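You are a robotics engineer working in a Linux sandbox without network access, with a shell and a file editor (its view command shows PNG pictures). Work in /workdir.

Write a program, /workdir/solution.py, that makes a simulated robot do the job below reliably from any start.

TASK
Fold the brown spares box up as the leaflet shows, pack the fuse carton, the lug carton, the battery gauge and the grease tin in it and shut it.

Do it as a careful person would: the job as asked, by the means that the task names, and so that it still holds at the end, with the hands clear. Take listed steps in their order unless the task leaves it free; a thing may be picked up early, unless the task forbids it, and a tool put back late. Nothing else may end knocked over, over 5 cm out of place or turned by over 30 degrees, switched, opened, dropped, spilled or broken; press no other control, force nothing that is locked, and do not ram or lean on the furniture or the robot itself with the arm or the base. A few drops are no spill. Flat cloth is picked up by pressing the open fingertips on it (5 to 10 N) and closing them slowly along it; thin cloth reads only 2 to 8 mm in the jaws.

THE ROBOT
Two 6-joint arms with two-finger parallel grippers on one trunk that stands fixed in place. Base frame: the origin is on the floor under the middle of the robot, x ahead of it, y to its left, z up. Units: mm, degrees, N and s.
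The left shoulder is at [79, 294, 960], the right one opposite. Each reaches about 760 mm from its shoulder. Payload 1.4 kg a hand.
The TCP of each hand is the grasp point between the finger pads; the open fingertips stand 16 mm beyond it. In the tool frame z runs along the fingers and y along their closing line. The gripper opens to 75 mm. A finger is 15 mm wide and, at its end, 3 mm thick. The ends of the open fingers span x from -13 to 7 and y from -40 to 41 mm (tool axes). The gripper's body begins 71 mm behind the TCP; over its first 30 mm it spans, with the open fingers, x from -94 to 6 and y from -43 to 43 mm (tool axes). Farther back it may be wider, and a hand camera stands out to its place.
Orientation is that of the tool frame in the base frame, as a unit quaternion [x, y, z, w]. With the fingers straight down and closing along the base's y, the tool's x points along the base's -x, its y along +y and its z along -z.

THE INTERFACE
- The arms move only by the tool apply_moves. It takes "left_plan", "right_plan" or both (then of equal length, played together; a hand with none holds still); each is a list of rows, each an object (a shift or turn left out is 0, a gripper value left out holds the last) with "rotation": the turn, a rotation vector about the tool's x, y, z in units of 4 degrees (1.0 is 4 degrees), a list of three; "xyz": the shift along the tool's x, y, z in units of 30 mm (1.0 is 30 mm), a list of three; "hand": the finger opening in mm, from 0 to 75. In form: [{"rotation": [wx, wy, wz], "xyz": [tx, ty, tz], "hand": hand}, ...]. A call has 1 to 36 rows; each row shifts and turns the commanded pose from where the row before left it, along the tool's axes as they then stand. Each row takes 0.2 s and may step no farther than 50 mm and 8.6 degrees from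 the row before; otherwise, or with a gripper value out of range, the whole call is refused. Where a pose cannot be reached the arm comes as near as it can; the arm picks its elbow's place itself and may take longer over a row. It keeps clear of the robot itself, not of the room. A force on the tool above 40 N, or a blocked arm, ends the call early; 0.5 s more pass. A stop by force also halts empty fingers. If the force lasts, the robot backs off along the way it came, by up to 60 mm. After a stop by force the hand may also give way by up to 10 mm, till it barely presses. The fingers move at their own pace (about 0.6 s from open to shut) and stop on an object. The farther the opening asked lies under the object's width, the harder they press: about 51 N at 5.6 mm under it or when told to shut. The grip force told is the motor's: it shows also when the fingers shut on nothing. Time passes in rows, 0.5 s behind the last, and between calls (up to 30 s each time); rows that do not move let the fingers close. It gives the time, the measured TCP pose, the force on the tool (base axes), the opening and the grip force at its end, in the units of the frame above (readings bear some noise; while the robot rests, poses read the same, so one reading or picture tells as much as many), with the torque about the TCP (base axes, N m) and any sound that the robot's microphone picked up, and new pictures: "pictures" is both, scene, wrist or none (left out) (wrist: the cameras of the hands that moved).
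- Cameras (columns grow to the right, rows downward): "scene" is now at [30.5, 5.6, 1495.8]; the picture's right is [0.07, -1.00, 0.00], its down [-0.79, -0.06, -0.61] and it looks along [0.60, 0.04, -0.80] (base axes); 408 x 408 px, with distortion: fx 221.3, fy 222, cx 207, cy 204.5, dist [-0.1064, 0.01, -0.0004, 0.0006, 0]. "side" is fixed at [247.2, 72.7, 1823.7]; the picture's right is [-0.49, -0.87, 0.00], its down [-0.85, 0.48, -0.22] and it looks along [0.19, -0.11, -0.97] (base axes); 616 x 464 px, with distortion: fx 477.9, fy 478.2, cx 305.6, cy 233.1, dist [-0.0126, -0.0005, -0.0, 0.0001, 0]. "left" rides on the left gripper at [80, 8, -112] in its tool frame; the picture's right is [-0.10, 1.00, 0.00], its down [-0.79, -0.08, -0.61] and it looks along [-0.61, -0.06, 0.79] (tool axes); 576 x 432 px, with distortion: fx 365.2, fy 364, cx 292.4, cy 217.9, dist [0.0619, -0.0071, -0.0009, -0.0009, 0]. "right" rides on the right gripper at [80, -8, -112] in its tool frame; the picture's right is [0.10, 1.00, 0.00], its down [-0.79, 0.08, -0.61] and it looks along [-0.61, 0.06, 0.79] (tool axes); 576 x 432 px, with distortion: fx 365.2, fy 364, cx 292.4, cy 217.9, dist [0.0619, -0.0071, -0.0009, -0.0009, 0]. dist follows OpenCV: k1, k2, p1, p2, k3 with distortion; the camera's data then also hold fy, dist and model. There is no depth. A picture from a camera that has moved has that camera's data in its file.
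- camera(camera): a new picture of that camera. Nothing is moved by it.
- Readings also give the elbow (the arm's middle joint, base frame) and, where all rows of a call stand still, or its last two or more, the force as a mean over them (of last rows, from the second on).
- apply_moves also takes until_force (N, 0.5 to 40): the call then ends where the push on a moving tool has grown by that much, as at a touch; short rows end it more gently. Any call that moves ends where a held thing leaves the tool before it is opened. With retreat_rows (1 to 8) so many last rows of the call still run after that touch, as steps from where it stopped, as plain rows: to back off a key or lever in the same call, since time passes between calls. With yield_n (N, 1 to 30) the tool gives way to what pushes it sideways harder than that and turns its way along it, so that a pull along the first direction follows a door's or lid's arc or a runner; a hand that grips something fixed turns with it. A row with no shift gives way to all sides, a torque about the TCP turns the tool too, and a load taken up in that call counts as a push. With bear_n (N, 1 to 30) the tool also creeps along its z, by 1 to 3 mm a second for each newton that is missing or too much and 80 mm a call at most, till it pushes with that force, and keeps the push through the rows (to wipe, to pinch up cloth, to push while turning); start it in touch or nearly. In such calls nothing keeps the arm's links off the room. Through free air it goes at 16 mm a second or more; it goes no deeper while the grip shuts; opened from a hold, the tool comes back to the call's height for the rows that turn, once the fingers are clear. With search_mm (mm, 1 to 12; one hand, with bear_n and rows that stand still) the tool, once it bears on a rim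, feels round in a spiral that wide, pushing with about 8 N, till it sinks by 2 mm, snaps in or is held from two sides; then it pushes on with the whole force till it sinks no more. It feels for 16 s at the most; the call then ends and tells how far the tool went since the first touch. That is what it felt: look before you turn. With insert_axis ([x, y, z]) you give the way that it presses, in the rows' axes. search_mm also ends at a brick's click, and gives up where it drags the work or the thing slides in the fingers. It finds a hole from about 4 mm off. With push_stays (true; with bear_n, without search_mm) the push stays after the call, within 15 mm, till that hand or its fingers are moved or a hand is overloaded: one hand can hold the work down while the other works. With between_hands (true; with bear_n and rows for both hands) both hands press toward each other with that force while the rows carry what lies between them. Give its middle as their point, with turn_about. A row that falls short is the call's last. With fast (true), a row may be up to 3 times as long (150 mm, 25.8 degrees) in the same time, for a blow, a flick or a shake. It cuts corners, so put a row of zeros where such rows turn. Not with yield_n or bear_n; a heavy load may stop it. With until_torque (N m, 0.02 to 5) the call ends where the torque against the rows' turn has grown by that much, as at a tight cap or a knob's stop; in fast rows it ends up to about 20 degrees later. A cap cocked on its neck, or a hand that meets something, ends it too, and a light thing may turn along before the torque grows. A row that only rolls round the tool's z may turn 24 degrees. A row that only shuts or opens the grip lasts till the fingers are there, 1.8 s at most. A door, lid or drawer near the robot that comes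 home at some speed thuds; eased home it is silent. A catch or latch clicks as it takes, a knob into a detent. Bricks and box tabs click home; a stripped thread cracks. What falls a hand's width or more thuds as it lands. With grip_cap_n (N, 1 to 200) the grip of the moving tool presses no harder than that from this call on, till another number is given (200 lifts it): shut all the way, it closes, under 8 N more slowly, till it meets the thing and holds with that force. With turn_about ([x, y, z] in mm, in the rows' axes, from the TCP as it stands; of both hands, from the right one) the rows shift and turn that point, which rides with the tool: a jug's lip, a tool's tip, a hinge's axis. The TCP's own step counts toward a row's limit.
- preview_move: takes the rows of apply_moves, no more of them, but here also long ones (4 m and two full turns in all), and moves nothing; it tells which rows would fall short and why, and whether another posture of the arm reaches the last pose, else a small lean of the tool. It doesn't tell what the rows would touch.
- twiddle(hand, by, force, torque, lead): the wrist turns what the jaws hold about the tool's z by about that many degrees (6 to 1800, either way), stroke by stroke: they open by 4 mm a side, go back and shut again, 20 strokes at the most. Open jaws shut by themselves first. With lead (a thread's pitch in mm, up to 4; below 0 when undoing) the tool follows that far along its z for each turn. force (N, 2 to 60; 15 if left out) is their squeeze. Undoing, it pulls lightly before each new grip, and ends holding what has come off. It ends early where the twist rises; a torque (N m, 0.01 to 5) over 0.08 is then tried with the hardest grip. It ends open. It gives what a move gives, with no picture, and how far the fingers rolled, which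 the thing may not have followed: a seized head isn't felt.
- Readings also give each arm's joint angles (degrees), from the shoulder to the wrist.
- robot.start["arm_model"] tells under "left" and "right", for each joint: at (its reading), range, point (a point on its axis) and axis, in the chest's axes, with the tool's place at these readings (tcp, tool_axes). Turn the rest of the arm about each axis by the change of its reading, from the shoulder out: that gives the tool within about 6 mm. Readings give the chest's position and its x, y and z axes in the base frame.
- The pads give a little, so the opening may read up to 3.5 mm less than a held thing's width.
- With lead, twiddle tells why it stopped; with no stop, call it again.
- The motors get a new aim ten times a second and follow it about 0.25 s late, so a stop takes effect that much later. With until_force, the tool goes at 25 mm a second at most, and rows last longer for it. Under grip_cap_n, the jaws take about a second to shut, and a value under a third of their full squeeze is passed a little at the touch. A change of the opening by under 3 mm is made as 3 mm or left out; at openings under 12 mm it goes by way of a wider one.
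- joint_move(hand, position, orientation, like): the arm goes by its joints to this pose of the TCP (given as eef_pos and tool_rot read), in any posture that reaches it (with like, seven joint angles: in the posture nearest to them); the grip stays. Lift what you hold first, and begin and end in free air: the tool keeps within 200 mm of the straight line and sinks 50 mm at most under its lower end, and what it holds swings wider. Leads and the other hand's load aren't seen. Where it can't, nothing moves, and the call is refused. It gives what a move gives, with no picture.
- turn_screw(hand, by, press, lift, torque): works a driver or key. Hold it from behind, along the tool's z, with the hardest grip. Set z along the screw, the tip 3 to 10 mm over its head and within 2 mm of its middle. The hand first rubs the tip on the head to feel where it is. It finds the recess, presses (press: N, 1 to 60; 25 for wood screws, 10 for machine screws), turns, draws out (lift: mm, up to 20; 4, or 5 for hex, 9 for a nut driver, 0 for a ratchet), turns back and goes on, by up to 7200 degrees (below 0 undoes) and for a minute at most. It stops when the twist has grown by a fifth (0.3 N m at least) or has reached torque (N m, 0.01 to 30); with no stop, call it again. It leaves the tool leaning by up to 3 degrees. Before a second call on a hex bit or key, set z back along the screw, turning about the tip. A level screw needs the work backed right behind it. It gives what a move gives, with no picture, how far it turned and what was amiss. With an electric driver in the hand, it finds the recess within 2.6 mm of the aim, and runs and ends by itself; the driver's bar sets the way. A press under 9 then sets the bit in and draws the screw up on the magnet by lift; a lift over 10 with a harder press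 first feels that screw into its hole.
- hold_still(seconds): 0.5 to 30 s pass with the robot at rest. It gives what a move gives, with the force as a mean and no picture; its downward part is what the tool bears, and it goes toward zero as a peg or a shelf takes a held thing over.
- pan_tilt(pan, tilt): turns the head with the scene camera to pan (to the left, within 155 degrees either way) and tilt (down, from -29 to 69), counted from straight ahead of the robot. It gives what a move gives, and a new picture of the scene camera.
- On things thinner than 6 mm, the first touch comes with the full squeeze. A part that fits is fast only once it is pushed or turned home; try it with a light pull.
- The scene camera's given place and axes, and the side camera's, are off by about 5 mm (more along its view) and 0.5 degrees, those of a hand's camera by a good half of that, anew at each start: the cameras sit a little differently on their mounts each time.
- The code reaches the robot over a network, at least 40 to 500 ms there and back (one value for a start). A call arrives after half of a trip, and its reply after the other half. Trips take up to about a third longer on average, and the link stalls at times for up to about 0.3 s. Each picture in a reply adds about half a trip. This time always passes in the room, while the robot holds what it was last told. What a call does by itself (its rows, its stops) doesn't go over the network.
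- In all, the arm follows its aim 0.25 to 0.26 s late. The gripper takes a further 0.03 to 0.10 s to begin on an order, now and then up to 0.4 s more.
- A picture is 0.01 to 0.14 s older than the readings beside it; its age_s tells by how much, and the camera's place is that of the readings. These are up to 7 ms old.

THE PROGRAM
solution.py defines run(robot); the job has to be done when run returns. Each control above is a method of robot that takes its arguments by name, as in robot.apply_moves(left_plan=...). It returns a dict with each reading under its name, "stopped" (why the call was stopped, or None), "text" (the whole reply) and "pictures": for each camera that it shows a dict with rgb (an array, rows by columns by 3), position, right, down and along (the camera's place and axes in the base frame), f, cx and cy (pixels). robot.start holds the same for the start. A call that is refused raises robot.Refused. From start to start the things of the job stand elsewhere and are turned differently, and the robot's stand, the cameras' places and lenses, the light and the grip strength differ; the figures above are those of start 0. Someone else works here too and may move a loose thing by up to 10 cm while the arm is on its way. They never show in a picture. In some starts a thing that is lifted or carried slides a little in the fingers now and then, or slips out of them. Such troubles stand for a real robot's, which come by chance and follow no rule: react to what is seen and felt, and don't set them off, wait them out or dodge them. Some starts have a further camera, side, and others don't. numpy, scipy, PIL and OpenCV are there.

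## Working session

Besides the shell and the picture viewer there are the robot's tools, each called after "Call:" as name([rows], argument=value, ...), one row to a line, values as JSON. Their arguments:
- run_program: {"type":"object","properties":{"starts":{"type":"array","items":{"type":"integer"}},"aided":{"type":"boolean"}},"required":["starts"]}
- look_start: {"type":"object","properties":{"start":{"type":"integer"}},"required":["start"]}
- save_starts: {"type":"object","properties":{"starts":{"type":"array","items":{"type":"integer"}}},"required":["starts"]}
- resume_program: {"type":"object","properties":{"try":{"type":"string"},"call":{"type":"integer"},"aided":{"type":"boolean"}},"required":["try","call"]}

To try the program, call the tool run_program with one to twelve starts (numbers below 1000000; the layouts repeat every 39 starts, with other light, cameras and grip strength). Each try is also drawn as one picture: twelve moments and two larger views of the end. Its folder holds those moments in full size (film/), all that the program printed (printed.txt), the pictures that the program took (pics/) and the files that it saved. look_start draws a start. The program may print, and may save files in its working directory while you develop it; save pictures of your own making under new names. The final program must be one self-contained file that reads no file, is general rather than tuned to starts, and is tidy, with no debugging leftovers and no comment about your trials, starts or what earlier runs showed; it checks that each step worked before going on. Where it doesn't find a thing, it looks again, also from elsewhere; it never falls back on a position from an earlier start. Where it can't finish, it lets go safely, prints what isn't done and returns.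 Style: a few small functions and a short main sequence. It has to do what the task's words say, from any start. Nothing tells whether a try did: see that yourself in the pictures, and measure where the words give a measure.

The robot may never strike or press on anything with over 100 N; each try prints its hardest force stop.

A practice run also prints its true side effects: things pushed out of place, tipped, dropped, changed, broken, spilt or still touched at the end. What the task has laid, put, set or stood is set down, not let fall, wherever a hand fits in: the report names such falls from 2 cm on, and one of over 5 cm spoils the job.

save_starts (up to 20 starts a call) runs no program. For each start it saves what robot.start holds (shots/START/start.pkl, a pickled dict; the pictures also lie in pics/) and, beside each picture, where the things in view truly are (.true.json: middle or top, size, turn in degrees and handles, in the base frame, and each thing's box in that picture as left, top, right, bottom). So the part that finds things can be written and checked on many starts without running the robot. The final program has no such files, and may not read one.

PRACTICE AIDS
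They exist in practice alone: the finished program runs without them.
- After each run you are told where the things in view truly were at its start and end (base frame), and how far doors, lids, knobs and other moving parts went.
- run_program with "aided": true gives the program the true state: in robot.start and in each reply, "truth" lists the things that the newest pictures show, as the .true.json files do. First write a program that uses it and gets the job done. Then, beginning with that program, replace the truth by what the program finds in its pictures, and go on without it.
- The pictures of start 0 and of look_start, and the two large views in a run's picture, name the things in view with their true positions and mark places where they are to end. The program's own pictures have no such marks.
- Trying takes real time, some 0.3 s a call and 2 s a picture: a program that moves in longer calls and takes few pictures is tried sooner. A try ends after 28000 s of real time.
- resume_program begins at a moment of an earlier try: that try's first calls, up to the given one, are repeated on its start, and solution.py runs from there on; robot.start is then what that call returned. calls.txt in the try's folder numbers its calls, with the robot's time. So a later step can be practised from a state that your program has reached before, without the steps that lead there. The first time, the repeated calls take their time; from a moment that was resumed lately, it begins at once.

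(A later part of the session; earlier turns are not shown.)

```bash
cd /workdir && cat src/d_see.py src/e_find.py src/f_plan.py
```

```text
# ---------------------------------------------------------------- pictures

SEEN_TIP = vec(5.7, 2, 16)


def sample(image, uv):
    """The image at these pixel places; not a number outside it."""
    flat = uv.astype(np.float32).reshape(-1, uv.shape[-2], 2)
    parts = [cv2.remap(image, u[..., 0], u[..., 1], cv2.INTER_LINEAR, borderMode=cv2.BORDER_CONSTANT,
                       borderValue=(np.nan,) * 4) for u in np.array_split(flat, len(flat) // 30000 + 1)]
    return np.concatenate(parts).reshape(uv.shape[:-1] + image.shape[2:])


def shoot(robot, camera):
    return robot.camera(camera=camera)['pictures'][camera]


class View:
    """A picture with its lens and its camera's pose (R, t) in the base frame."""

    def __init__(self, picture, gains=1):
        self.f = vec(picture['f'], picture.get('fy', picture['f']))
        self.c = vec(picture['cx'], picture['cy'])
        self.dist = vec(*picture.get('dist', [0] * 5))
        u, _, v = np.linalg.svd(np.array([picture['right'], picture['down'], picture['along']], float).T)
        self.R, self.t = u @ v, vec(*picture['position'])
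        self.rgb = cv2.GaussianBlur((picture['rgb'] * gains).astype(np.float32), (0, 0), .7)
        self.brown = (self.rgb[..., 0] - self.rgb[..., 2]) / (self.rgb.sum(2) + 30)

    def lens(self, Y):
        z = np.maximum(Y[..., 2], 1)
        x, y = Y[..., 0] / z, Y[..., 1] / z
        r2 = np.minimum(x * x + y * y, 2.5)
        k1, k2, p1, p2, k3 = self.dist
        g = 1 + r2 * (k1 + r2 * (k2 + r2 * k3))
        return np.stack([x * g + 2 * p1 * x * y + p2 * (r2 + 2 * x * x),
                         y * g + p1 * (r2 + 2 * y * y) + 2 * p2 * x * y], -1) * self.f + self.c

    def pixels(self, X):
        return self.lens((X - self.t) @ self.R)

    def rays(self, uv):
        K = np.array([[self.f[0], 0, self.c[0]], [0, self.f[1], self.c[1]], [0, 0, 1]])
        n = cv2.undistortPointsIter(np.array(uv, float).reshape(-1, 1, 2), K, self.dist, None, None, (3, 30, 1e-9))
        return np.c_[n[:, 0], np.ones(len(n))] @ self.R.T

    def on_level(self, uv, z):
        rays = self.rays(uv)
        return self.t + rays * ((z - self.t[2]) / rays[:, 2:])

    def hide(self, balls):
        """Blank out what these balls cover."""
        depth, mask = (balls[:, :3] - self.t) @ self.R[:, 2], np.zeros(self.brown.shape, np.uint8)
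        for (u, v), r, z in zip(self.pixels(balls[:, :3]), balls[:, 3], depth):
            if z > 40:
                cv2.circle(mask, (int(u), int(v)), int((1.2 * r + 10) * self.f[0] / z), 1, -1)
        self.rgb[mask > 0] = self.brown[mask > 0] = np.nan


class HandView(View):
    """A new picture of an arm's own camera, with the fingers masked."""

    def __init__(self, arm):
        super().__init__(shoot(arm.robot, arm.side), arm.gains)
        R = self.R @ arm.camera[0].T
        self.q = joints(ROOTS[arm.side], self.t - R @ arm.camera[1], R)
        self.arm, self.torque, self.slack, self.width = arm, arm.torque, arm.slack, arm.width
        self.place()
        R, t = self.mounted()
        hand = np.zeros(self.brown.shape, np.uint8)
        finger = np.array([(8, -2, 18), (8, 5, 18), (-12, -2, 18), (-12, 5, 18), (8, -2, -70), (8, 30, -70),
                           (-90, -2, -70), (-90, 15, -70)]) + vec(0, self.width / 2, 0)
        for part in (finger, finger * vec(1, -1, 1), np.array(list(itertools.product((8, -94), (-70, 70), (-66, -90))))):
            cv2.fillConvexPoly(hand, cv2.convexHull(self.lens((part - t) @ R).astype(np.int32)), 1)
        self.brown[cv2.dilate(hand, np.ones((9, 9), np.uint8)) > 0] = np.nan

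    def mounted(self):
        return turned(self.arm.mount[3:]) @ self.arm.camera[0], self.arm.camera[1] + self.arm.mount[:3]

    def modelled(self):
        p, R = chain(self.arm.root, self.q + self.arm.joint_error(self.q, self.torque, self.slack))[:2]
        Q, t = self.mounted()
        return R @ Q, p + R @ t

    def place(self):
        self.R, self.t = self.modelled()

    def tip_pixels(self):
        R, t = self.mounted()
        tip = SEEN_TIP + vec(0, self.width / 2, 0)
        return self.lens((np.array([tip, tip * vec(1, -1, 1)]) - t) @ R)


def rough_match(view, box, span=30, turn=8, step=3):
    """Shift and turn a view over the table until the flat blank's outline fits; gives the score."""
    xs, ys = np.arange(-220, 220, 1.5), np.arange(-260, 390, 1.5)
    grid = box.t + np.stack([*np.meshgrid(xs, ys), np.full((len(ys), len(xs)), 2.)], -1) @ box.R.T
    top = sample(view.brown, view.pixels(grid))
    top[(grid - view.t) @ view.R[:, 2] < 20] = np.nan
    top = cv2.GaussianBlur(np.nan_to_num(np.clip(top / .06, -1, 1)).astype(np.float32), (0, 0), 1)
    P, out, eye = EDGE_AT[EDGE_PANEL > 0][::2, :2], EDGE_OUT[EDGE_PANEL > 0][::2, :2], (view.t - box.t) @ box.R
    d = np.arange(-span, span + .1, step)
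    shifts, tried = np.stack(np.meshgrid(d, d), -1).reshape(-1, 1, 2), []
    for a in np.arange(-turn, turn + .1, 1.5):
        Q = turned(a * EZ)[:2, :2]
        inner, outer = (sample(top, ((P + k * out - eye[:2]) @ Q.T + eye[:2] + shifts - (xs[0], ys[0])) / 1.5)
                        for k in (-3, 3))
        score = np.nansum(np.minimum(inner, -outer).clip(-.5, 1) - .5 * (-inner).clip(0, 1), 1)
        score -= .03 * np.hypot(*shifts[:, 0].T) + .1 * abs(a)
        tried.append((score.max(), a, *shifts[score.argmax(), 0]))
    score, a, dx, dy = max(tried)
    view.R, view.t = turned(-a * EZ) @ view.R, view.t - turned(-a * EZ) @ box.way(dx, dy)
    return score


def outline_matches(view, box, reach):
    """Which points of the card's cut edges show, on which face, at which pixels, and the normals there."""
    P, out, normal = box.edges()
    eye = view.t - P
    face = -HALF * np.sign((eye * normal).sum(1) * (eye * out).sum(1))[:, None]
    P = P + normal * face
    uv = view.pixels(P)
    n = unit((view.pixels(P + .5 * np.cross(out, normal)) - uv)[:, ::-1] * (1, -1))
    n *= np.sign(((view.pixels(P + .5 * out) - uv) * n).sum(1))[:, None]
    s = np.arange(-reach - 3, reach + 3.1)
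    line = sample(view.brown, uv[:, None] + s[None, :, None] * n[:, None])
    inner, outer, s = (line[:, :-6] + line[:, 1:-5]) / 2, (line[:, 6:] + line[:, 5:-1]) / 2, s[3:-3]
    drop = np.nan_to_num(np.where((inner > .04) & (outer < .02), line[:, 2:-4] - line[:, 4:-2], 0))
    k, i = (drop * (1 - .3 * (s / reach) ** 2)).argmax(1), np.arange(len(P))
    good = (drop[i, k] > .04) & (k > 0) & (k < len(s) - 1) & (-eye @ view.R[:, 2] > 30)
    k = k.clip(1, len(s) - 2)
    a, b, c = drop[i, k - 1], drop[i, k], drop[i, k + 1]
    off = s[k] + np.clip((a - c) / (2 * (a - 2 * b + c) - 1e-9), -1, 1)
    return good, face[good], (uv + off[:, None] * n)[good], n[good]


def fine_match(view, box, loose=(15, 5), reaches=(14, 10, 6, 4, 3, 3)):
    """Move a view until the card's outline fits; gives the number of fitting points and the fit's information."""
    R0, t0, prior = view.R, view.t, np.diag(np.repeat(vec(*loose), 3) ** -2)
    for reach in reaches:
        good, face, seen, n = outline_matches(view, box, reach)
        P, _, normal = box.edges()
        P = P[good] + normal[good] * face

        def misfit(x):
            return ((view.lens((P - view.t - x[:3]) @ (turned(x[3:]) @ view.R)) - seen) * n).sum(1)
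        for _ in range(3):
            r = misfit(np.zeros(6))
            J = np.array([(misfit(e / 100) - r) * 100 for e in np.eye(6)]).T
            w = .25 / (1 + (4 * r / reach) ** 2)
            H = J.T @ (J * w[:, None]) + prior
            x = -np.linalg.solve(H, J.T @ (w * r) + prior @ np.r_[view.t - t0, turn_of(view.R @ R0.T)])
            view.R, view.t = turned(x[3:]) @ view.R, view.t + x[:3]
    return (abs(r) < 1.2).sum(), H


def fingertips(views):
    """Where the two open fingers end in a hand's pictures, or None."""
    image, found = np.percentile([v.rgb.max(2) for v in views], 70, axis=0).astype(np.float32), []
    for u, v in views[0].tip_pixels().astype(int) - 30:
        patch = cv2.resize(image[v:v + 60, u:u + 60], None, fx=4, fy=4, interpolation=cv2.INTER_CUBIC)
        dark = patch < (np.percentile(patch, 2) + np.median(patch[:40])) / 2
        _, labels = cv2.connectedComponents(dark.astype(np.uint8))
        low = labels[-1][labels[-1] > 0]
        ys, xs = np.nonzero(labels == np.bincount(low).argmax()) if len(low) else ([0], [0])
        end = xs[ys < min(ys) + 12] if min(ys) > 4 else [0]
        if not 8 < np.ptp(end) < 44:
            return None
        found.append((u + (end.mean() + .5) / 4 - .5, v + ys.min() / 4 - .5))
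    return np.array(found)


def fit_box(views, box, loose=(5, 5, 2), creases=(), reaches=(14, 10, 6, 4, 3, 3)):
    """The box that best fits the views, starting from a guess; creases lists (name, spread) left free."""
    spread = np.r_[loose, [s for _, s in creases], np.tile(np.repeat((1.2, .3), 3), len(views))]
    count, poses = 3 + len(creases), [(v.R, v.t) for v in views]

    def state(x):
        x = x * spread
        for v, (R, t), d in zip(views, poses, x[count:].reshape(-1, 6)):
            pivot = t + 150 * R[:, 2]
            v.R, v.t = turned(d[3:]) @ R, pivot + turned(d[3:]) @ (t - pivot) + d[:3]
        angles = {name: box.angles.get(name, 0) + d for (name, _), d in zip(creases, x[3:])}
        return Box(box.x + x[0], box.y + x[1], box.yaw + x[2], {**box.angles, **angles})

    def misfit(x):
        P, _, normal = state(x).edges()
        return np.concatenate([((v.pixels(P[good] + normal[good] * face) - seen) * n).sum(1)
                               for v, (good, face, seen, n) in zip(views, matches)])
    x = np.zeros(len(spread))
    for reach in reaches:
        guess = state(x)
        matches = [outline_matches(v, guess, reach) for v in views]
        r = misfit(x)
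        J = np.array([(misfit(x + e / 100) - r) * 100 for e in np.eye(len(x))]).T
        for _ in range(3):
            w = .25 / (1 + (4 * r / reach) ** 2)
            H = J.T @ (J * w[:, None]) + np.eye(len(x))
            x = x - np.linalg.solve(H, J.T @ (w * r) + x)
            r = misfit(x)
    found = state(x)
    found.support, found.doubt = (abs(r) < 1.2).sum(), (np.sqrt(np.diag(np.linalg.inv(H))) * spread)[:count]
    return found
# ---------------------------------------------------------------- finding things in the head camera's picture

CELL = 4
GRID = np.stack(np.meshgrid(np.arange(0, 1100, CELL), np.arange(-800, 800, CELL), [TABLE], indexing='ij'), -1)[:, :, 0]


def white_balance(picture):
    """The gains that give the table its usual blue in a camera's picture."""
    view = View(picture)
    seen = sample(view.rgb, view.pixels(GRID[90:160, 70:330])).reshape(-1, 3) + 1
    tint = seen[:, 0] / seen[:, 2]
    return vec(72, 90, 111) / np.median(seen[tint <= np.nanpercentile(tint, 50)], axis=0)


class Table:
    """The table's near edge and the leaflet that stands on it."""

    def __init__(self, view):
        blue = np.nan_to_num(sample(view.brown, view.pixels(GRID[:, 75:-75])) / -.08).clip(0, 1).mean(1)
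        self.edge = GRID[2 + np.argmax(blue[4:150] - blue[:146]), 0, 0] + 10
        pale, along, found = np.log(view.rgb.min(2) + 5), np.arange(-400, 600, 10), []
        xs = self.edge + np.arange(270, 560, CELL)
        for angle in np.arange(-21, 21.1, 1.5):
            R = turned(angle * EZ)
            line = xs[:, None, None] * EX + along[:, None] * R[:, 1] + TABLE * EZ
            (p0, b0), (p1, b1), (_, b2) = ([sample(image, view.pixels(line + d * R[:, 0])) for image in (pale, view.brown)]
                                           for d in (-8, 10, 25))
            foot = np.nan_to_num(least((p1 - p0) / .7, 1.5 - abs(b1) / .07, 1.5 - abs(b2) / .07), nan=.2).clip(0, 1)
            score = cv2.blur(foot, (41, 1))
            i, j = np.unravel_index(score.argmax(), score.shape)
            found.append((score[i, j], angle, *line[i, j]))
        self.score, angle, *foot = max(found)
        self.foot, self.R = np.array(foot), turned(angle * EZ)

    def leaflet_gap(self, balls):
        behind, along, up = np.moveaxis((balls[..., :3] - self.foot) @ self.R, -1, 0)
        return (-least(behind - .35 * up, 225 - abs(along), 290 - up) - balls[..., 3]).min(-1)

    def before_leaflet(self, points):
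        """Which points of the table's top no part of the leaflet covers in the picture."""
        behind, along, _ = np.moveaxis((points - self.foot) @ self.R, -1, 0)
        return (points[..., 0] > self.edge) & (points[..., 0] < self.edge + 660) & (
            (behind < 0) | (abs(along) > 225 + .45 * behind))


def free_cells(view, table):
    """The cells with nothing but bare table for a hand's width round them."""
    bare = (sample(view.brown, view.pixels(GRID)) < -.035) & table.before_leaflet(GRID)
    return cv2.blur(bare.astype(np.float32), (31, 31), borderType=cv2.BORDER_CONSTANT) > .985


def locate(view, table, guess, turns):
    """The box's rough place: where its outline, turned by one of these angles, best covers the brown."""
    brown = np.nan_to_num(sample(view.brown, view.pixels(GRID)) / .06 - .5).clip(-1, 1)
    brown = np.where(table.before_leaflet(GRID), brown, np.minimum(brown, 0)).astype(np.float32)
    brown, half, found = np.pad(brown, 90), 90, []
    for turn in turns:
        box, shape = guess.moved(guess.x, guess.y, guess.yaw + turn), np.zeros((2 * half + 1,) * 2, np.uint8)
        for name in PANELS:
            ray = box.outline(name) - view.t
            seen = view.t + ray * (TABLE - view.t[2]) / ray[:, 2:] - box.t
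            cv2.fillConvexPoly(shape, (seen[:, 1::-1] / CELL + half).round().astype(np.int32), 1)
        pattern = 2 * shape.astype(np.float32) - cv2.dilate(shape, np.ones((9, 9), np.uint8))
        score = cv2.matchTemplate(brown, pattern, cv2.TM_CCORR) / abs(pattern).sum()
        i, j = np.unravel_index(score.argmax(), score.shape)
        found.append((score[i, j], *GRID[i, j, :2], box.yaw))
    score, *place = max(found)
    return guess.moved(*place), score
# ---------------------------------------------------------------- planning: which arm, which way, and where the box has to lie

PRESS_TILTS, PRESS_TURNS = map(np.array, zip(*(
    (tilt, frame(turned(az * EZ) @ vec(sind(tilt), 0, -cosd(tilt)), turned(roll * EZ) @ EX))
    for tilt in (0, 15, 30, 45) for az in range(0, 360, 45 if tilt else 360) for roll in range(0, 360, 45))))
ENOUGH, AMPLE = 5, 18


class Task:
    """One thing to do to the box. Its ways are (cost, way); path gives a way's key steps."""
    touches, after, hold, held = (), (), 0, None

    def ready(self, box):
        return all(task.done(box) for task in self.after)

    def swept(self, box):
        """The box as it comes nearest to the hand that holds it down."""
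        return box

    def limits(self):
        """The most room that each arm and way can have, wherever the box lies."""
        return 30

    def footing(self, way):
        """Points of the box frame that have to lie on the table."""
        return [(0, 0)]


def arm_room(world, arm, steps, hand=HAND_OUTLINE, items=None):
    """How far an arm keeps from its joints' limits, its trunk, the table, the leaflet and the items at each step."""
    balls, items = arm.balls(steps, hand), world.item_balls() if items is None else items
    low = np.where(balls[..., 3] > 14, balls[..., 2] - balls[..., 3] - (balls[..., 3] > 25) * 15, np.inf).min(-1)
    aims, spring = arm.aims(steps), arm.load(steps) / STIFFNESS
    give = norm(chain(arm.root, arm.angles(steps) + spring)[0] - steps.p)
    return least(2 * joint_margin(aims) + 2, 2 * joint_margin(aims - spring) + 4, (118 - give) / 2.5, trunk_gap(balls) - 18,
                 3 * (low - TABLE) + 3, world.table.leaflet_gap(balls) - 10, 2 * gap(balls, items) + 10, 30)


def placed(places, points, free=False):
    """Box frame points, or free vectors, for each of many places (x, y, yaw) of the box."""
    moved = np.einsum('pij,...j->p...i', turned(places[:, 2:] * EZ), points)
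    return moved if free else moved + (places * (1, 1, 0)).reshape((-1,) + (1,) * (points.ndim - 1) + (3,))


def unplaced(places, balls):
    """Each place's set of balls in the frame of the box that lies there."""
    return with_radii((balls[..., :3] - (places * (1, 1, 0))[:, None]) @ turned(places[:, 2:] * EZ), balls[..., 3])


def way_rooms(world, task, places):
    """The room that each place, arm and way leaves for a task, and what the ways cost."""
    box, ready = world.box.moved(0, 0, 0), task.ready(world.box)
    steps = stack([stack(task.path(box, way)) for _, way in task.ways])
    fixed = 3 * box.gap(hand_balls(*steps.parts[:3]), task.touches).min(-1) + 12 if ready else 30
    footing = placed(places, np.array([[(x, y, 0) for x, y in task.footing(way)] for _, way in task.ways]))
    fixed = np.minimum(fixed, footing[..., 0].min(-1) - world.table.edge)
    steps = Step(placed(places, steps.p), placed(places, steps.R.swapaxes(-1, -2), True).swapaxes(-1, -2),
                 np.broadcast_to(steps.opening, (len(places),) + steps.opening.shape),
                 placed(places, steps.force, True), placed(places, steps.moment, True))
    rooms = np.full((len(places), 2, len(task.ways)), -99.)
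    for i, arm in enumerate(world.arms):
        near = np.nonzero((fixed > 0) & (joint_margin(arm.angles(steps)).min(-1) > -3))
        if len(near[0]):
            wrist = arm.balls(steps[near], HAND_OUTLINE)[:, :, len(HAND_OUTLINE):].reshape(len(near[0]), -1, 4)
            rooms[:, i][near] = least(fixed[near], arm_room(world, arm, steps[near]).min(-1),
                                      2 * box.gap(unplaced(places[near[0]], wrist), box.flat()))
    return np.minimum(rooms, task.limits()), np.array([cost for cost, _ in task.ways])


def presses(world, arm, box, tips, force, items=None):
    """Steps with which a shut hand can press on these points, their room and their cost."""
    spot, turn = np.indices((len(tips), len(PRESS_TURNS))).reshape(2, -1)
    R, force = PRESS_TURNS[turn], np.tile(-force * EZ, (len(spot), 1))
    steps = Step(tips[spot] - R @ TIP, R, 0. * spot, force, cross(R @ TIP, force) / 1000)
    near = (joint_margin(arm.angles(steps)) > 0) & (tips[spot, 0] > world.table.edge + 12)
    steps, cost = steps[near], (.15 * PRESS_TILTS[turn] + .5 * spot)[near]
    return steps, least(arm_room(world, arm, steps, items=items), arm_room(world, arm, steps.but(60 * EZ), items=items),
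                        2 * box.gap(arm.balls(steps)[:, ::2], box.flat())), cost


def apart(arm, steps, other, other_steps):
    """The room between two arms, as they stand and as they are aimed."""
    return np.minimum(gap(arm.balls(steps), other.balls(other_steps)) - 12,
                      gap(arm.aimed_balls(steps), other.aimed_balls(other_steps)) - 20)


def best_hold(world, box, task, arm, way):
    """The best step for the other hand to hold the box down with, and its room."""
    holder, path = world.other(arm), stack(task.path(box, way)[:task.held])
    swept = task.swept(box)
    steps, room, cost = presses(world, holder, swept, box.spots(task.holds(way)), task.hold)
    room = np.minimum(room, gap(holder.balls(steps, HAND_OUTLINE), arm.balls(path, HAND_OUTLINE)) - 25)
    best = np.argsort(cost - room)[:25]
    if not len(best):
        return None, -99
    room = least(room[best], apart(holder, steps[best], arm, path), 2 * swept.gap(holder.balls(steps[best]), box.flat()))
    k = np.argmax(room - cost[best] * (room > ENOUGH))
    return steps[best[k]], room[k]


def best_plan(world, box, task, need):
    """(arm, way, hold) to do a task with where this box lies, or None."""
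    rooms, costs = way_rooms(world, task, vec(*box.place)[None])
    order = np.argsort((costs - rooms[0]).ravel())
    for i, k in [ik for ik in zip(*np.unravel_index(order, rooms[0].shape)) if rooms[0][ik] >= need][:4]:
        arm, way = world.arms[i], task.ways[k][1]
        hold, room = best_hold(world, box, task, arm, way) if task.hold else (None, need)
        if room >= need:
            return arm, way, hold


def lying_room(world, places):
    """For places of the box: the room to the leaflet, to the table's edge and the trunk, and to each loose item."""
    box = world.box.moved(0, 0, 0)
    corners = placed(places, box.corners())
    weight = placed(places, np.average([box.outline(n).mean(0) for n in PANELS], 0, [AREAS[n] for n in PANELS]))
    firm = least(weight[:, 0] - 45, places[:, 0] - 55) - world.table.edge
    clear = np.minimum(norm(corners[..., :2]).min(-1) - 130, trunk_gap(with_radii(corners, 20)))
    return (world.table.leaflet_gap(with_radii(corners, 25)), np.minimum(firm, clear),
            box.gap(unplaced(places, world.item_balls())[:, :, None]))


def slide_paths(world, start, places, count):
    """The box's way to each place, drawn back from the leaflet where need be."""
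    paths = start + (places - start)[:, None] * np.linspace(0, 1, count)[:, None]
    back = np.minimum(lying_room(world, paths.reshape(-1, 3))[0], 0).reshape(-1, count)
    paths[:, 1:, 0] += 1.05 * back[:, 1:]
    return paths


def slide_rooms(world, start, places):
    """For slides to these places: whether the box stays on the table, and which items are in its way."""
    _, firm, items = lying_room(world, slide_paths(world, start, places, 7)[:, 1:].reshape(-1, 3))
    items = items.reshape(len(places), 6, len(world.items)) - vec(0, 0, 0, 0, 0, 40)[:, None]
    return firm.reshape(-1, 6).min(1) > -10, (items < 0).any(1)


def slide_length(start, places):
    return norm((places - start) * (1, 1, 4))


def open_places(world):
    """Places where the box can lie, and be slid on from."""
    box, edge = world.box, world.table.edge
    places = np.array(list(itertools.product(np.arange(max(edge + 62, 260), min(edge + 340, 620), 20),
                                             np.arange(-225, 251, 50) + world.rng.uniform(0, 50),
                                             box.yaw + (np.arange(-180, 181, 15) if box.handles() else ZERO[:1]))))
    places = places[np.minimum(*lying_room(world, places)[:2]) > 5]
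    if box.handles():
        grips = [way_rooms(world, Handle(name), places)[0] for name in box.handles()]
        places = places[np.max(grips, axis=(0, 2, 3)) > ENOUGH + 6]
    return places


def good_places(world, tasks, places):
    """Those of the places where a task that is due can be done, the ones that suit most tasks first."""
    box, start = world.box, vec(*world.box.place)
    rooms = np.array([way_rooms(world, task, places)[0].max((1, 2), initial=-99) for task in tasks])
    ready = np.array([task.ready(box) for task in tasks])
    score = np.where(ready, 1, .4) @ np.interp(rooms, (ENOUGH, AMPLE, 30), (0, 1, 1.1))
    score -= 1.5 * slide_rooms(world, start, places)[1].sum(1) + slide_length(start, places) / 500
    for need, count in ((AMPLE, 25), (ENOUGH + 4, 120)):
        fresh = (rooms[ready] >= need).any(0)
        for _ in range(min(count, fresh.sum())):
            k = np.argmax(score + 99 * fresh)
            if fresh[k] and any(best_plan(world, box.moved(*places[k]), task, need * .7)
                                for task, room in zip(tasks, rooms[:, k]) if room >= need and task.ready(box)):
                yield places[k]
                fresh &= slide_length(places[k], places) > 110
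            fresh[k] = False
```

```bash
cd /workdir && cat src/g_move.py src/h_cal.py src/i_fold.py
```

```text
# ---------------------------------------------------------------- moving the arms and the box

def route(world, arm, goal, wide):
    """Steps through free air to a goal, keeping wider of the box by so much."""
    other, start, end = world.other(arm), arm.angles(arm.step), arm.angles(goal)
    others = np.vstack([other.balls(other.step), other.aimed_balls(other.step)])
    count = int(abs((end - start) * vec(1, 1, 1, .5, .5, .4)).max() / 4) + 3
    s, rng, best = np.linspace(0, 1, count)[:, None], np.random.default_rng(0), (-99, None)
    for tries, spread in ((1, 0), (30, .6), (40, 1.2), (60, 2.2)):
        bends = spread * rng.normal(size=(2, tries, 1, 6)) * vec(8, 8, 8, 12, 12, 25)
        q = start + s * (end - start) + sind(180 * s) * (bends[0] + spread * vec(0, -8, -4, 10, 0, 0))
        q += sind(360 * s) * bends[1] / 2
        openings = np.tile(arm.step.opening + s[:, 0] * (goal.opening - arm.step.opening), (tries, 1))
        steps = Step(*chain(arm.root, q)[:2], openings, 0 * q[..., :3], 0 * q[..., :3])
        balls = arm.balls(steps)
        room = least(arm_room(world, arm, steps, HAND), gap(balls, others) - 20, world.box.gap(balls) - 5 - wide,
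                     (balls[..., 2] - balls[..., 3]).min(-1) - TABLE - 20 - wide)
        spare = room.min(1) - min(12, room[0, 0] - 2, room[0, -1] - 2)
        if spare.max() > best[0]:
            best = spare.max(), steps[spare.argmax()]
        if best[0] >= 0:
            break
    if best[0] < -10:
        raise Trouble('there is no free way for the %s arm' % arm.side)
    return [best[1][i] for i in range(1, count)]


def travel(world, arm, goal, wide=0):
    arm.go(*route(world, arm, goal, wide), pace=32 - .5 * wide)


def park(world, *arms):
    """Bring arms out of the way, and the robot's aim for them back in step with ours."""
    for arm in arms:
        if norm(arm.step.p - arm.home.p) > 10:
            travel(world, arm, arm.home)
        if abs(arm.q - arm.wish).max() > 2:
            arm.read(arm.robot.joint_move(hand=arm.side, position=arm.sent[0].tolist(),
                                          orientation=Rotation.from_matrix(arm.sent[1]).as_quat().tolist()))


def press_down(world, arm, step):
    """Bring a shut hand down on the card."""
    travel(world, arm, step.but(60 * EZ))
    arm.go(step.but(6 * EZ), pace=15)
    arm.go(step.but(), step, pace=4)


def lift_off(arm):
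    arm.go(arm.step.but(), arm.step.but(60 * EZ), pace=10)
# ---------------------------------------------------------------- calibration on the flat blank

def viewpoints(world, arm, count, tries=5000):
    """Varied poses from which the hand's camera sees much of the blank's outline."""
    rng, box, P = np.random.default_rng(0), world.box, world.box.edges()[0][::2]
    R = turned(turned(rng.uniform(0, 360, (tries, 1)) * EZ)[..., 0] * rng.uniform(0, 42, (tries, 1))) @ DOWN
    R = R @ turned(rng.uniform(0, 360, (tries, 1)) * EZ)
    p = box.t + rng.uniform((-170, -210, 80), (170, 330, 160), (tries, 3)) @ box.R.T
    steps = Step(p, R, np.full(tries, 75.), 0 * p, 0 * p)
    steps = steps[arm_room(world, arm, steps) > 22]
    Y = (P - (steps.p + steps.R @ arm.camera[1])[:, None]) @ steps.R @ arm.camera[0]
    seen = (abs(Y[..., 0]) < .72 * Y[..., 2]) & (abs(Y[..., 1] + .3 * Y[..., 2]) < .25 * Y[..., 2]) & (Y[..., 2] < 380)
    balls, other = arm.balls(steps, HAND_OUTLINE), world.other(arm)
    free = ((balls[..., 2] - balls[..., 3]).min(-1) > TABLE + 55) & (gap(balls, other.balls(other.step)) > 70)
    found = [k for k in np.nonzero(free & (seen.sum(1) > 35))[0] if np.linalg.eigvalsh(np.cov(P[seen[k], :2].T))[0] > 400]
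    if len(found) < count:
        raise Trouble('the blank is out of reach')
    steps, merit = steps[found], seen[found].sum(1) / 5
    q = arm.angles(steps) * vec(2, 2, 2, 1, 1, .6)
    far, chosen = norm(q[:, None] - q), [merit.argmax()]
    while len(chosen) < count:
        chosen.append(np.argmax(far[chosen].min(0) + merit))
    order = [chosen.pop(0)]
    while chosen:
        order.append(chosen.pop(np.argmin(far[order[-1], chosen])))
    return [steps[k] for k in order]


def sighting(view, box, rough):
    """A view's true pose, found from the flat blank, with its weight matrix; None if too little fits."""
    view.place()
    if rough:
        rough_match(view, box)
    count, H = fine_match(view, box)
    spread = np.linalg.inv(H) + np.diag(np.repeat((.6, .15), 3) ** 2)
    return (view, view.R, view.t, np.linalg.cholesky(np.linalg.inv(spread)).T) if count > 50 else None


def adjust(arm, sightings, tips=None):
    """Fit an arm's joint offsets, give, camera mount and root to the sightings; gives the median misfit."""
    spread = np.r_[.7, 1, 1, 3, 3, 3, 0, .03, .05, .1, .1, 0, 3, 3, 3, .4, .4, .4, 12, 8, 5]

    def misfit(x):
        arm.offset, flex, arm.mount, shift = np.split(x * spread, (6, 12, 18))
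        arm.flex, arm.root, r = FLEX + flex, ROOTS[arm.side] + shift, [x]
        for view, R, t, W in sightings:
            Q, p = view.modelled()
            r.append(W @ np.r_[p - t, turn_of(Q @ R.T)])
        if tips is not None:
            r.append((sightings[0][0].tip_pixels() - tips).ravel() / 1.2)
        return np.concatenate(r)
    x = least_squares(misfit, np.zeros(len(spread)), loss='soft_l1', f_scale=2, max_nfev=15).x
    return np.median(abs(misfit(x)[len(x):])) if sightings else np.inf


def calibrate(world, arm):
    """Learn where an arm truly is from its camera's views of the flat blank."""
    box, views, sightings, lags = world.box, [], [], []
    for step in viewpoints(world, arm, 12):
        try:
            travel(world, arm, step)
        except Trouble:
            continue
        views.append(HandView(arm))
        lags.append(arm.q - arm.wish + arm.droop)
        arm.droop = np.mean(lags, axis=0)
        sightings += filter(None, [sighting(views[-1], box, rough=True)])
        adjust(arm, sightings)
        arm.step = Step(*chain(arm.root, arm.aim + arm.joint_error(arm.aim, 0, 0))[:2], 75)
    park(world, arm)
    for rough in (True, False):
        sightings = list(filter(None, (sighting(view, box, rough) for view in views)))
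        misfit = adjust(arm, sightings, fingertips(views) if sightings else None)
    return sightings, misfit
# ---------------------------------------------------------------- the folds

def crease_line(box, name, along):
    """A point of a panel's crease, the crease's axis, and the way out from it over the flat blank."""
    parent, hinge, axis, _, _ = PANELS[name]
    return box.at(*(hinge + along * axis), parent), box.way(*axis, parent), box.way(*cross(EZ, axis), parent)


def astride(out, outer, tilt, roll):
    """Fingers down and closing along out, with this finger outermost; tilted along the crease and rolled about it."""
    return turned(roll * cross(out, EZ)) @ turned(-tilt * out) @ frame(-EZ, outer * cross(EZ, out))


class Pinch(Task):
    """Start a flat panel's fold: one fingertip presses beside the crease, the other's pad rolls the edge up."""

    def __init__(self, name, width, goal, shift, after=()):
        self.name, self.width, self.goal, self.after = name, width, goal, after
        self.ways = [(.1 * abs(along), (along, outer)) for along in (0, shift, -shift) for outer in (1, -1)]
        self.touches = [n for n in PANELS if name in lineage(n)] + lineage(name)

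    def __str__(self):
        return 'lifting the ' + title(self.name)

    def done(self, box):
        return box.angles[self.name] >= self.goal

    def step(self, box, way, roll, opening, inset, lift=0, inner=0, outer=0, moment=0):
        along, finger = way
        point, axis, out = crease_line(box, self.name, along)
        tip = point - inset * out + (HALF + lift) * EZ
        step = with_tip(tip, astride(out, finger, 0, roll), opening, -finger)
        return step.pushing(-inner * EZ, tip, moment * axis).pushing(-outer * EZ, step.tip(finger))

    def hover(self, box, way):
        return self.step(box, way, -3, 75, 14, 60)

    def path(self, box, way):
        return [self.hover(box, way), self.step(box, way, -4, self.width + 16, 12, 0, 14, 3),
                self.step(box, way, 45, self.width, 0, 0, 15, 0, .25)]

    def footing(self, way):
        point, _, out = crease_line(Box(0, 0, 0), self.name, way[0])
        return [(point + d * out)[:2] for d in (-20, self.width + 10)]

    def do(self, world, arm, way, _):
        travel(world, arm, self.hover(world.box, way))
        for _ in range(4):
            if self.done(world.look(arm, self.name)):
                return
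            self.pinch(arm, world.box, way, *self.manner(world.box))
        world.look(arm, self.name)

    def manner(self, box):
        """How far from the crease the inner fingertip is to sit, the squeeze, and how far the hand rolls."""
        rest = box.angles[self.name]
        return 4, 17, np.clip(1.56 * self.goal + 25 - 1.25 * rest, 28, 45)

    def pinch(self, arm, box, way, seat, squeeze, roll):
        point, axis, out = crease_line(box, self.name, way[0])
        span = self.width * cosd(box.angles[self.name]) - HALF
        opening, d = span + 17, 12
        level = -np.degrees(np.arcsin(3 / (span + 8)))

        def at(*args):
            return self.step(box, way, *args)

        def inset():
            return np.clip((point - arm.pose().tip(-way[1])) @ out, -5, 20)
        arm.go(at(level, opening, d, 30), at(level, opening, d, 8), pace=15)
        d += 12 - inset()
        arm.go(at(level, opening, d, 5), at(level, opening, d), at(level, opening, d, 0, 7, 6), pace=4)
        level += turn_of(arm.pose().R @ arm.step.R.T) @ axis
        lift = (arm.pose().tip(-way[1]) - arm.step.tip(-way[1]))[2]
        arm.go(at(level, span + seat + 6, 10, lift, 7, 3), at(level, span + seat, seat, lift, 7, 3))
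        arm.go(at(level, span + seat, inset(), lift, 14, 3), pace=4)
        arm.grip = squeeze
        arm.wait(1)
        d = inset()
        arm.go(at(level + 2, arm.width, d, lift, 15, 0, .12), at(roll, arm.width, d, lift, 15, 0, .25), pace=30)
        d = inset()
        arm.go(at(roll / 2, arm.width, d, lift, 8), pace=25)
        arm.grip = 0
        arm.go(at(roll / 2, opening, d, lift, 2), at(10, opening, d, 20), pace=8)
        arm.go(self.hover(box, way), pace=20)


class Twist(Task):
    """Take a panel by its faces and fold it far past square, since the card springs back."""

    def __init__(self, name, goal=0, after=()):
        self.name, self.goal, self.after = name, goal, after
        self.touches = [n for n in PANELS if name in lineage(n)]

    def __str__(self):
        return 'folding the ' + title(self.name)

    def done(self, box):
        return box.angles[self.name] >= self.goal

    def step(self, box, way, angle, opening, back=0):
        tip, lean, finger = way
        box, z = box.bent({self.name: angle}), turned(lean * EZ) @ cross(PANELS[self.name][2], EZ)
        R = frame(box.way(*z, self.name), finger * box.way(*cross(EZ, z), self.name))
        return with_tip(box.at(*tip, HALF, self.name) - back * R[:, 2], R, opening)


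class Handle(Twist):
    """A raised panel that hinges on one lying on the table; pushing down on the crease keeps that one there."""

    def __init__(self, name, goal=0, after=()):
        super().__init__(name, goal, after)
        _, hinge, axis, outline, _ = PANELS[name]
        self.out = cross(EZ, axis)
        self.width = ((outline - hinge) @ self.out).max()
        depth = max(19, self.width - 27)
        self.ways = [(.1 * abs(lean) + .05 * abs(along), ((hinge + along * axis + depth * self.out)[:2], lean, finger))
                     for along in (0, 30, -30) for lean in (0, 15, -15, 30, -30, 45, -45) for finger in (1, -1)]

    def loaded(self, box, way, angle, moment=0, down=8):
        point, axis, _ = crease_line(box, self.name, 0)
        step = self.step(box, way, angle, 3)
        return step.pushing(-down * EZ, point + axis * ((step.tip() - point) @ axis), moment * axis)

    def path(self, box, way):
        return [self.step(box, way, 82, 55, 45), self.step(box, way, 82, 55), self.loaded(box, way, 87, 0, 3)]

    def footing(self, way):
        return [way[0] - 20 * self.out[:2]]

    def take(self, world, arm, way):
        travel(world, arm, self.step(world.box, way, 82, 55, 45))
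        box = world.look(arm, self.name)
        rest, out = box.angles[self.name], crease_line(box, self.name, 0)[2]
        shift = out * max(0, self.width * cosd(rest) - 21) - EZ * np.interp(rest, (35, 60), (7, 0))
        arm.go(*(step.but(shift) for step in Handle.path(self, box, way)[:2]))
        arm.grip = 200
        arm.go(self.loaded(box, way, 87, 0, 3), pace=6)
        arm.wait()
        if arm.width < .8:
            raise Trouble('the fingers missed the ' + title(self.name))
        return box

    def leave(self, world, arm, way, box):
        arm.grip, world.box = 0, box
        arm.go(self.step(box, way, 89, 55))
        arm.go(self.step(box, way, 85, 55, 45))
        world.look(arm, self.name)


class Wall(Handle):
    def __init__(self, name, goal, after, turns):
        super().__init__(name, goal, after)
        self.turns = turns

    def path(self, box, way):
        return super().path(box, way)[::2] + [self.loaded(box, way, *turn) for turn in (self.turns[0], self.turns[-1])]

    def footing(self, way):
        return [way[0] - d * self.out[:2] for d in (10, 140)]

    def do(self, world, arm, way, _):
        box = self.take(world, arm, way)
        arm.go(*(self.loaded(box, way, *turn) for turn in self.turns), pace=8)
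        world.robot.hold_still(seconds=20)
        arm.go(self.loaded(box, way, 120, 0, 5), self.loaded(box, way, 90, 0, 3))
        self.leave(world, arm, way, box)


def best_handle(world, path, need):
    """The handle, arm and way that take the box along a path, or None."""
    found = []
    for handle in map(Handle, world.box.handles()):
        rooms, costs = way_rooms(world, handle, path)
        rooms = rooms.min(0)
        found += [(rooms[i, k] - costs[k], handle, world.arms[i], handle.ways[k][1]) for i, k in np.argwhere(rooms >= need)]
    return max(found, key=lambda option: option[0])[1:] if found else None


def best_tow(world, tips, shift, items=None):
    """The arm and its step to pull a thing along with a fingertip on one of these points."""
    found = []
    for arm in world.arms:
        steps, room, cost = presses(world, arm, world.box, tips, 7, items)
        room = least(room, *(arm_room(world, arm, steps.but(shift + up * EZ), items=items) for up in (0, 60)))
        found += [(room[k] - cost[k], arm, steps[k]) for k in np.argsort(cost - room)[:1] if room[k] > ENOUGH]
    return max(found, key=lambda option: option[0])[1:] if found else None


def tow(world, arm, step, shift):
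    press_down(world, arm, step)
    arm.go(*(step.but(part * shift).pushing(step.force + 3.3 * unit(shift)) for part in (.1, 1)), pace=8)
    lift_off(arm)
    park(world, arm)


def slide(world, handle, arm, way, path):
    """Slide the box along a path by a raised side."""
    box = handle.take(world, arm, way)
    boxes = [box.moved(*p) for p in path + np.linspace(vec(*box.place) - path[0], 0, len(path))]
    drag = .8 + .3 * len(world.packed)
    arm.go(*(handle.loaded(b, way, 89, 0, 1).pushing(drag * unit(b.t - a.t)) for a, b in zip(boxes, boxes[1:])), pace=18)
    handle.leave(world, arm, way, boxes[-1])
    park(world, arm)


def sliding(world, start, place, need=ENOUGH):
    """A move that takes the box from one place to another, or None."""
    path = slide_paths(world, start, place[None], int(slide_length(start, place) / 35) + 3)[0]
    grip, shift = best_handle(world, path, need), (place - start) * (1, 1, 0)
    if grip:
        return partial(slide, world, *grip, path)
    if abs(place[2] - start[2]) < 1:
        grip = best_tow(world, world.box.moved(*start).spots([(0, 45), (30, 45), (-30, 45)]), shift)
        return grip and partial(tow, world, *grip, shift)


def first_leg(world, goal, places, legs):
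    """The goal, or a place on the way at which to change grip, and the move that takes the box there; or None."""
    start = vec(*world.box.place)
    (firm, blocked), gone, left = slide_rooms(world, start, places), slide_length(start, places), slide_length(goal, places)
    firm &= (gone > 15) & (left < slide_length(start, goal) - 80 if legs > 2 else slide_rooms(world, goal, places)[0])
    detour = (left + gone / (legs - 1) + 200 * blocked.sum(1)) * world.rng.uniform(1, 1.3, len(places)) * (left > 0)
    for k in [k for k in np.argsort(detour) if firm[k]][:25 * legs]:
        move = sliding(world, start, places[k])
        if move and (legs > 2 or not left[k] or sliding(world, places[k], goal, ENOUGH + 5)):
            return places[k], move


class Ear(Twist):
    """An ear of a standing side, taken from above while the other hand holds the box down."""
    hold = 12

    def __init__(self, name, goal, after):
        super().__init__(name, goal, after)
        self.s, self.f = name[1], PANELS[name][2][0]
        self.ways = [(.1 * abs(lean - 10) + 4 * (finger < 0),
                      (vec(138 - 16 * cosd(lean), 112 - 16 * sind(lean)) * (self.s, self.f),
                       self.s * self.f * (lean - 90), self.s * self.f * finger))
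                     for finger, leans in ((1, (-15, 0, 15, 30, 45)), (-1, (15, 25, 35, 45))) for lean in leans]

    def path(self, box, way):
        if not self.ready(box):
            box = box.bent({('side', self.s): 88, self.name: -30})
        rest = box.angles[self.name]
        return [self.step(box, way, *at) for at in ((rest, 30, 40), (rest, 30), (.7 * rest + 46, 3),
                                                    (.3 * rest + 107, 3), (153, 3), (85, 20, 40))]

    def holds(self, way):
        return [(x, y) for y in (-self.f * 45, 110, 170, -100, 240) for x in (-60 * self.s, 0, 60 * self.s)]

    def do(self, world, arm, way, hold):
        press_down(world, world.other(arm), hold)
        travel(world, arm, self.path(world.box, way)[0])
        box = world.look(arm, self.name)
        rest, (point, axis, _) = box.angles[self.name], crease_line(box, self.name, 0)
        lever = (point - hold.tip()) * (1, 1, 0)

        def turning(angle, moment):
            force = 1000 * moment * axis[2] * cross(lever, EZ) / (lever @ lever)
            return self.step(box, way, angle, 3).pushing(force, point, moment * axis)
        arm.go(*self.path(box, way)[:2])
        arm.grip = 200
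        arm.go(turning(rest, 0))
        arm.wait()
        arm.go(*(turning(angle, .08) for angle in np.linspace(rest, 153, 14)[1:]), turning(153, .25), pace=10)
        world.robot.hold_still(seconds=10)
        arm.go(*(turning(angle, 0) for angle in (136, 119, 102, 85)))
        arm.grip = 0
        arm.go(self.step(box, way, 85, 20))
        arm.go(self.step(box, way, 85, 20, 40))
        world.look(arm, self.name)
        lift_off(world.other(arm))
```

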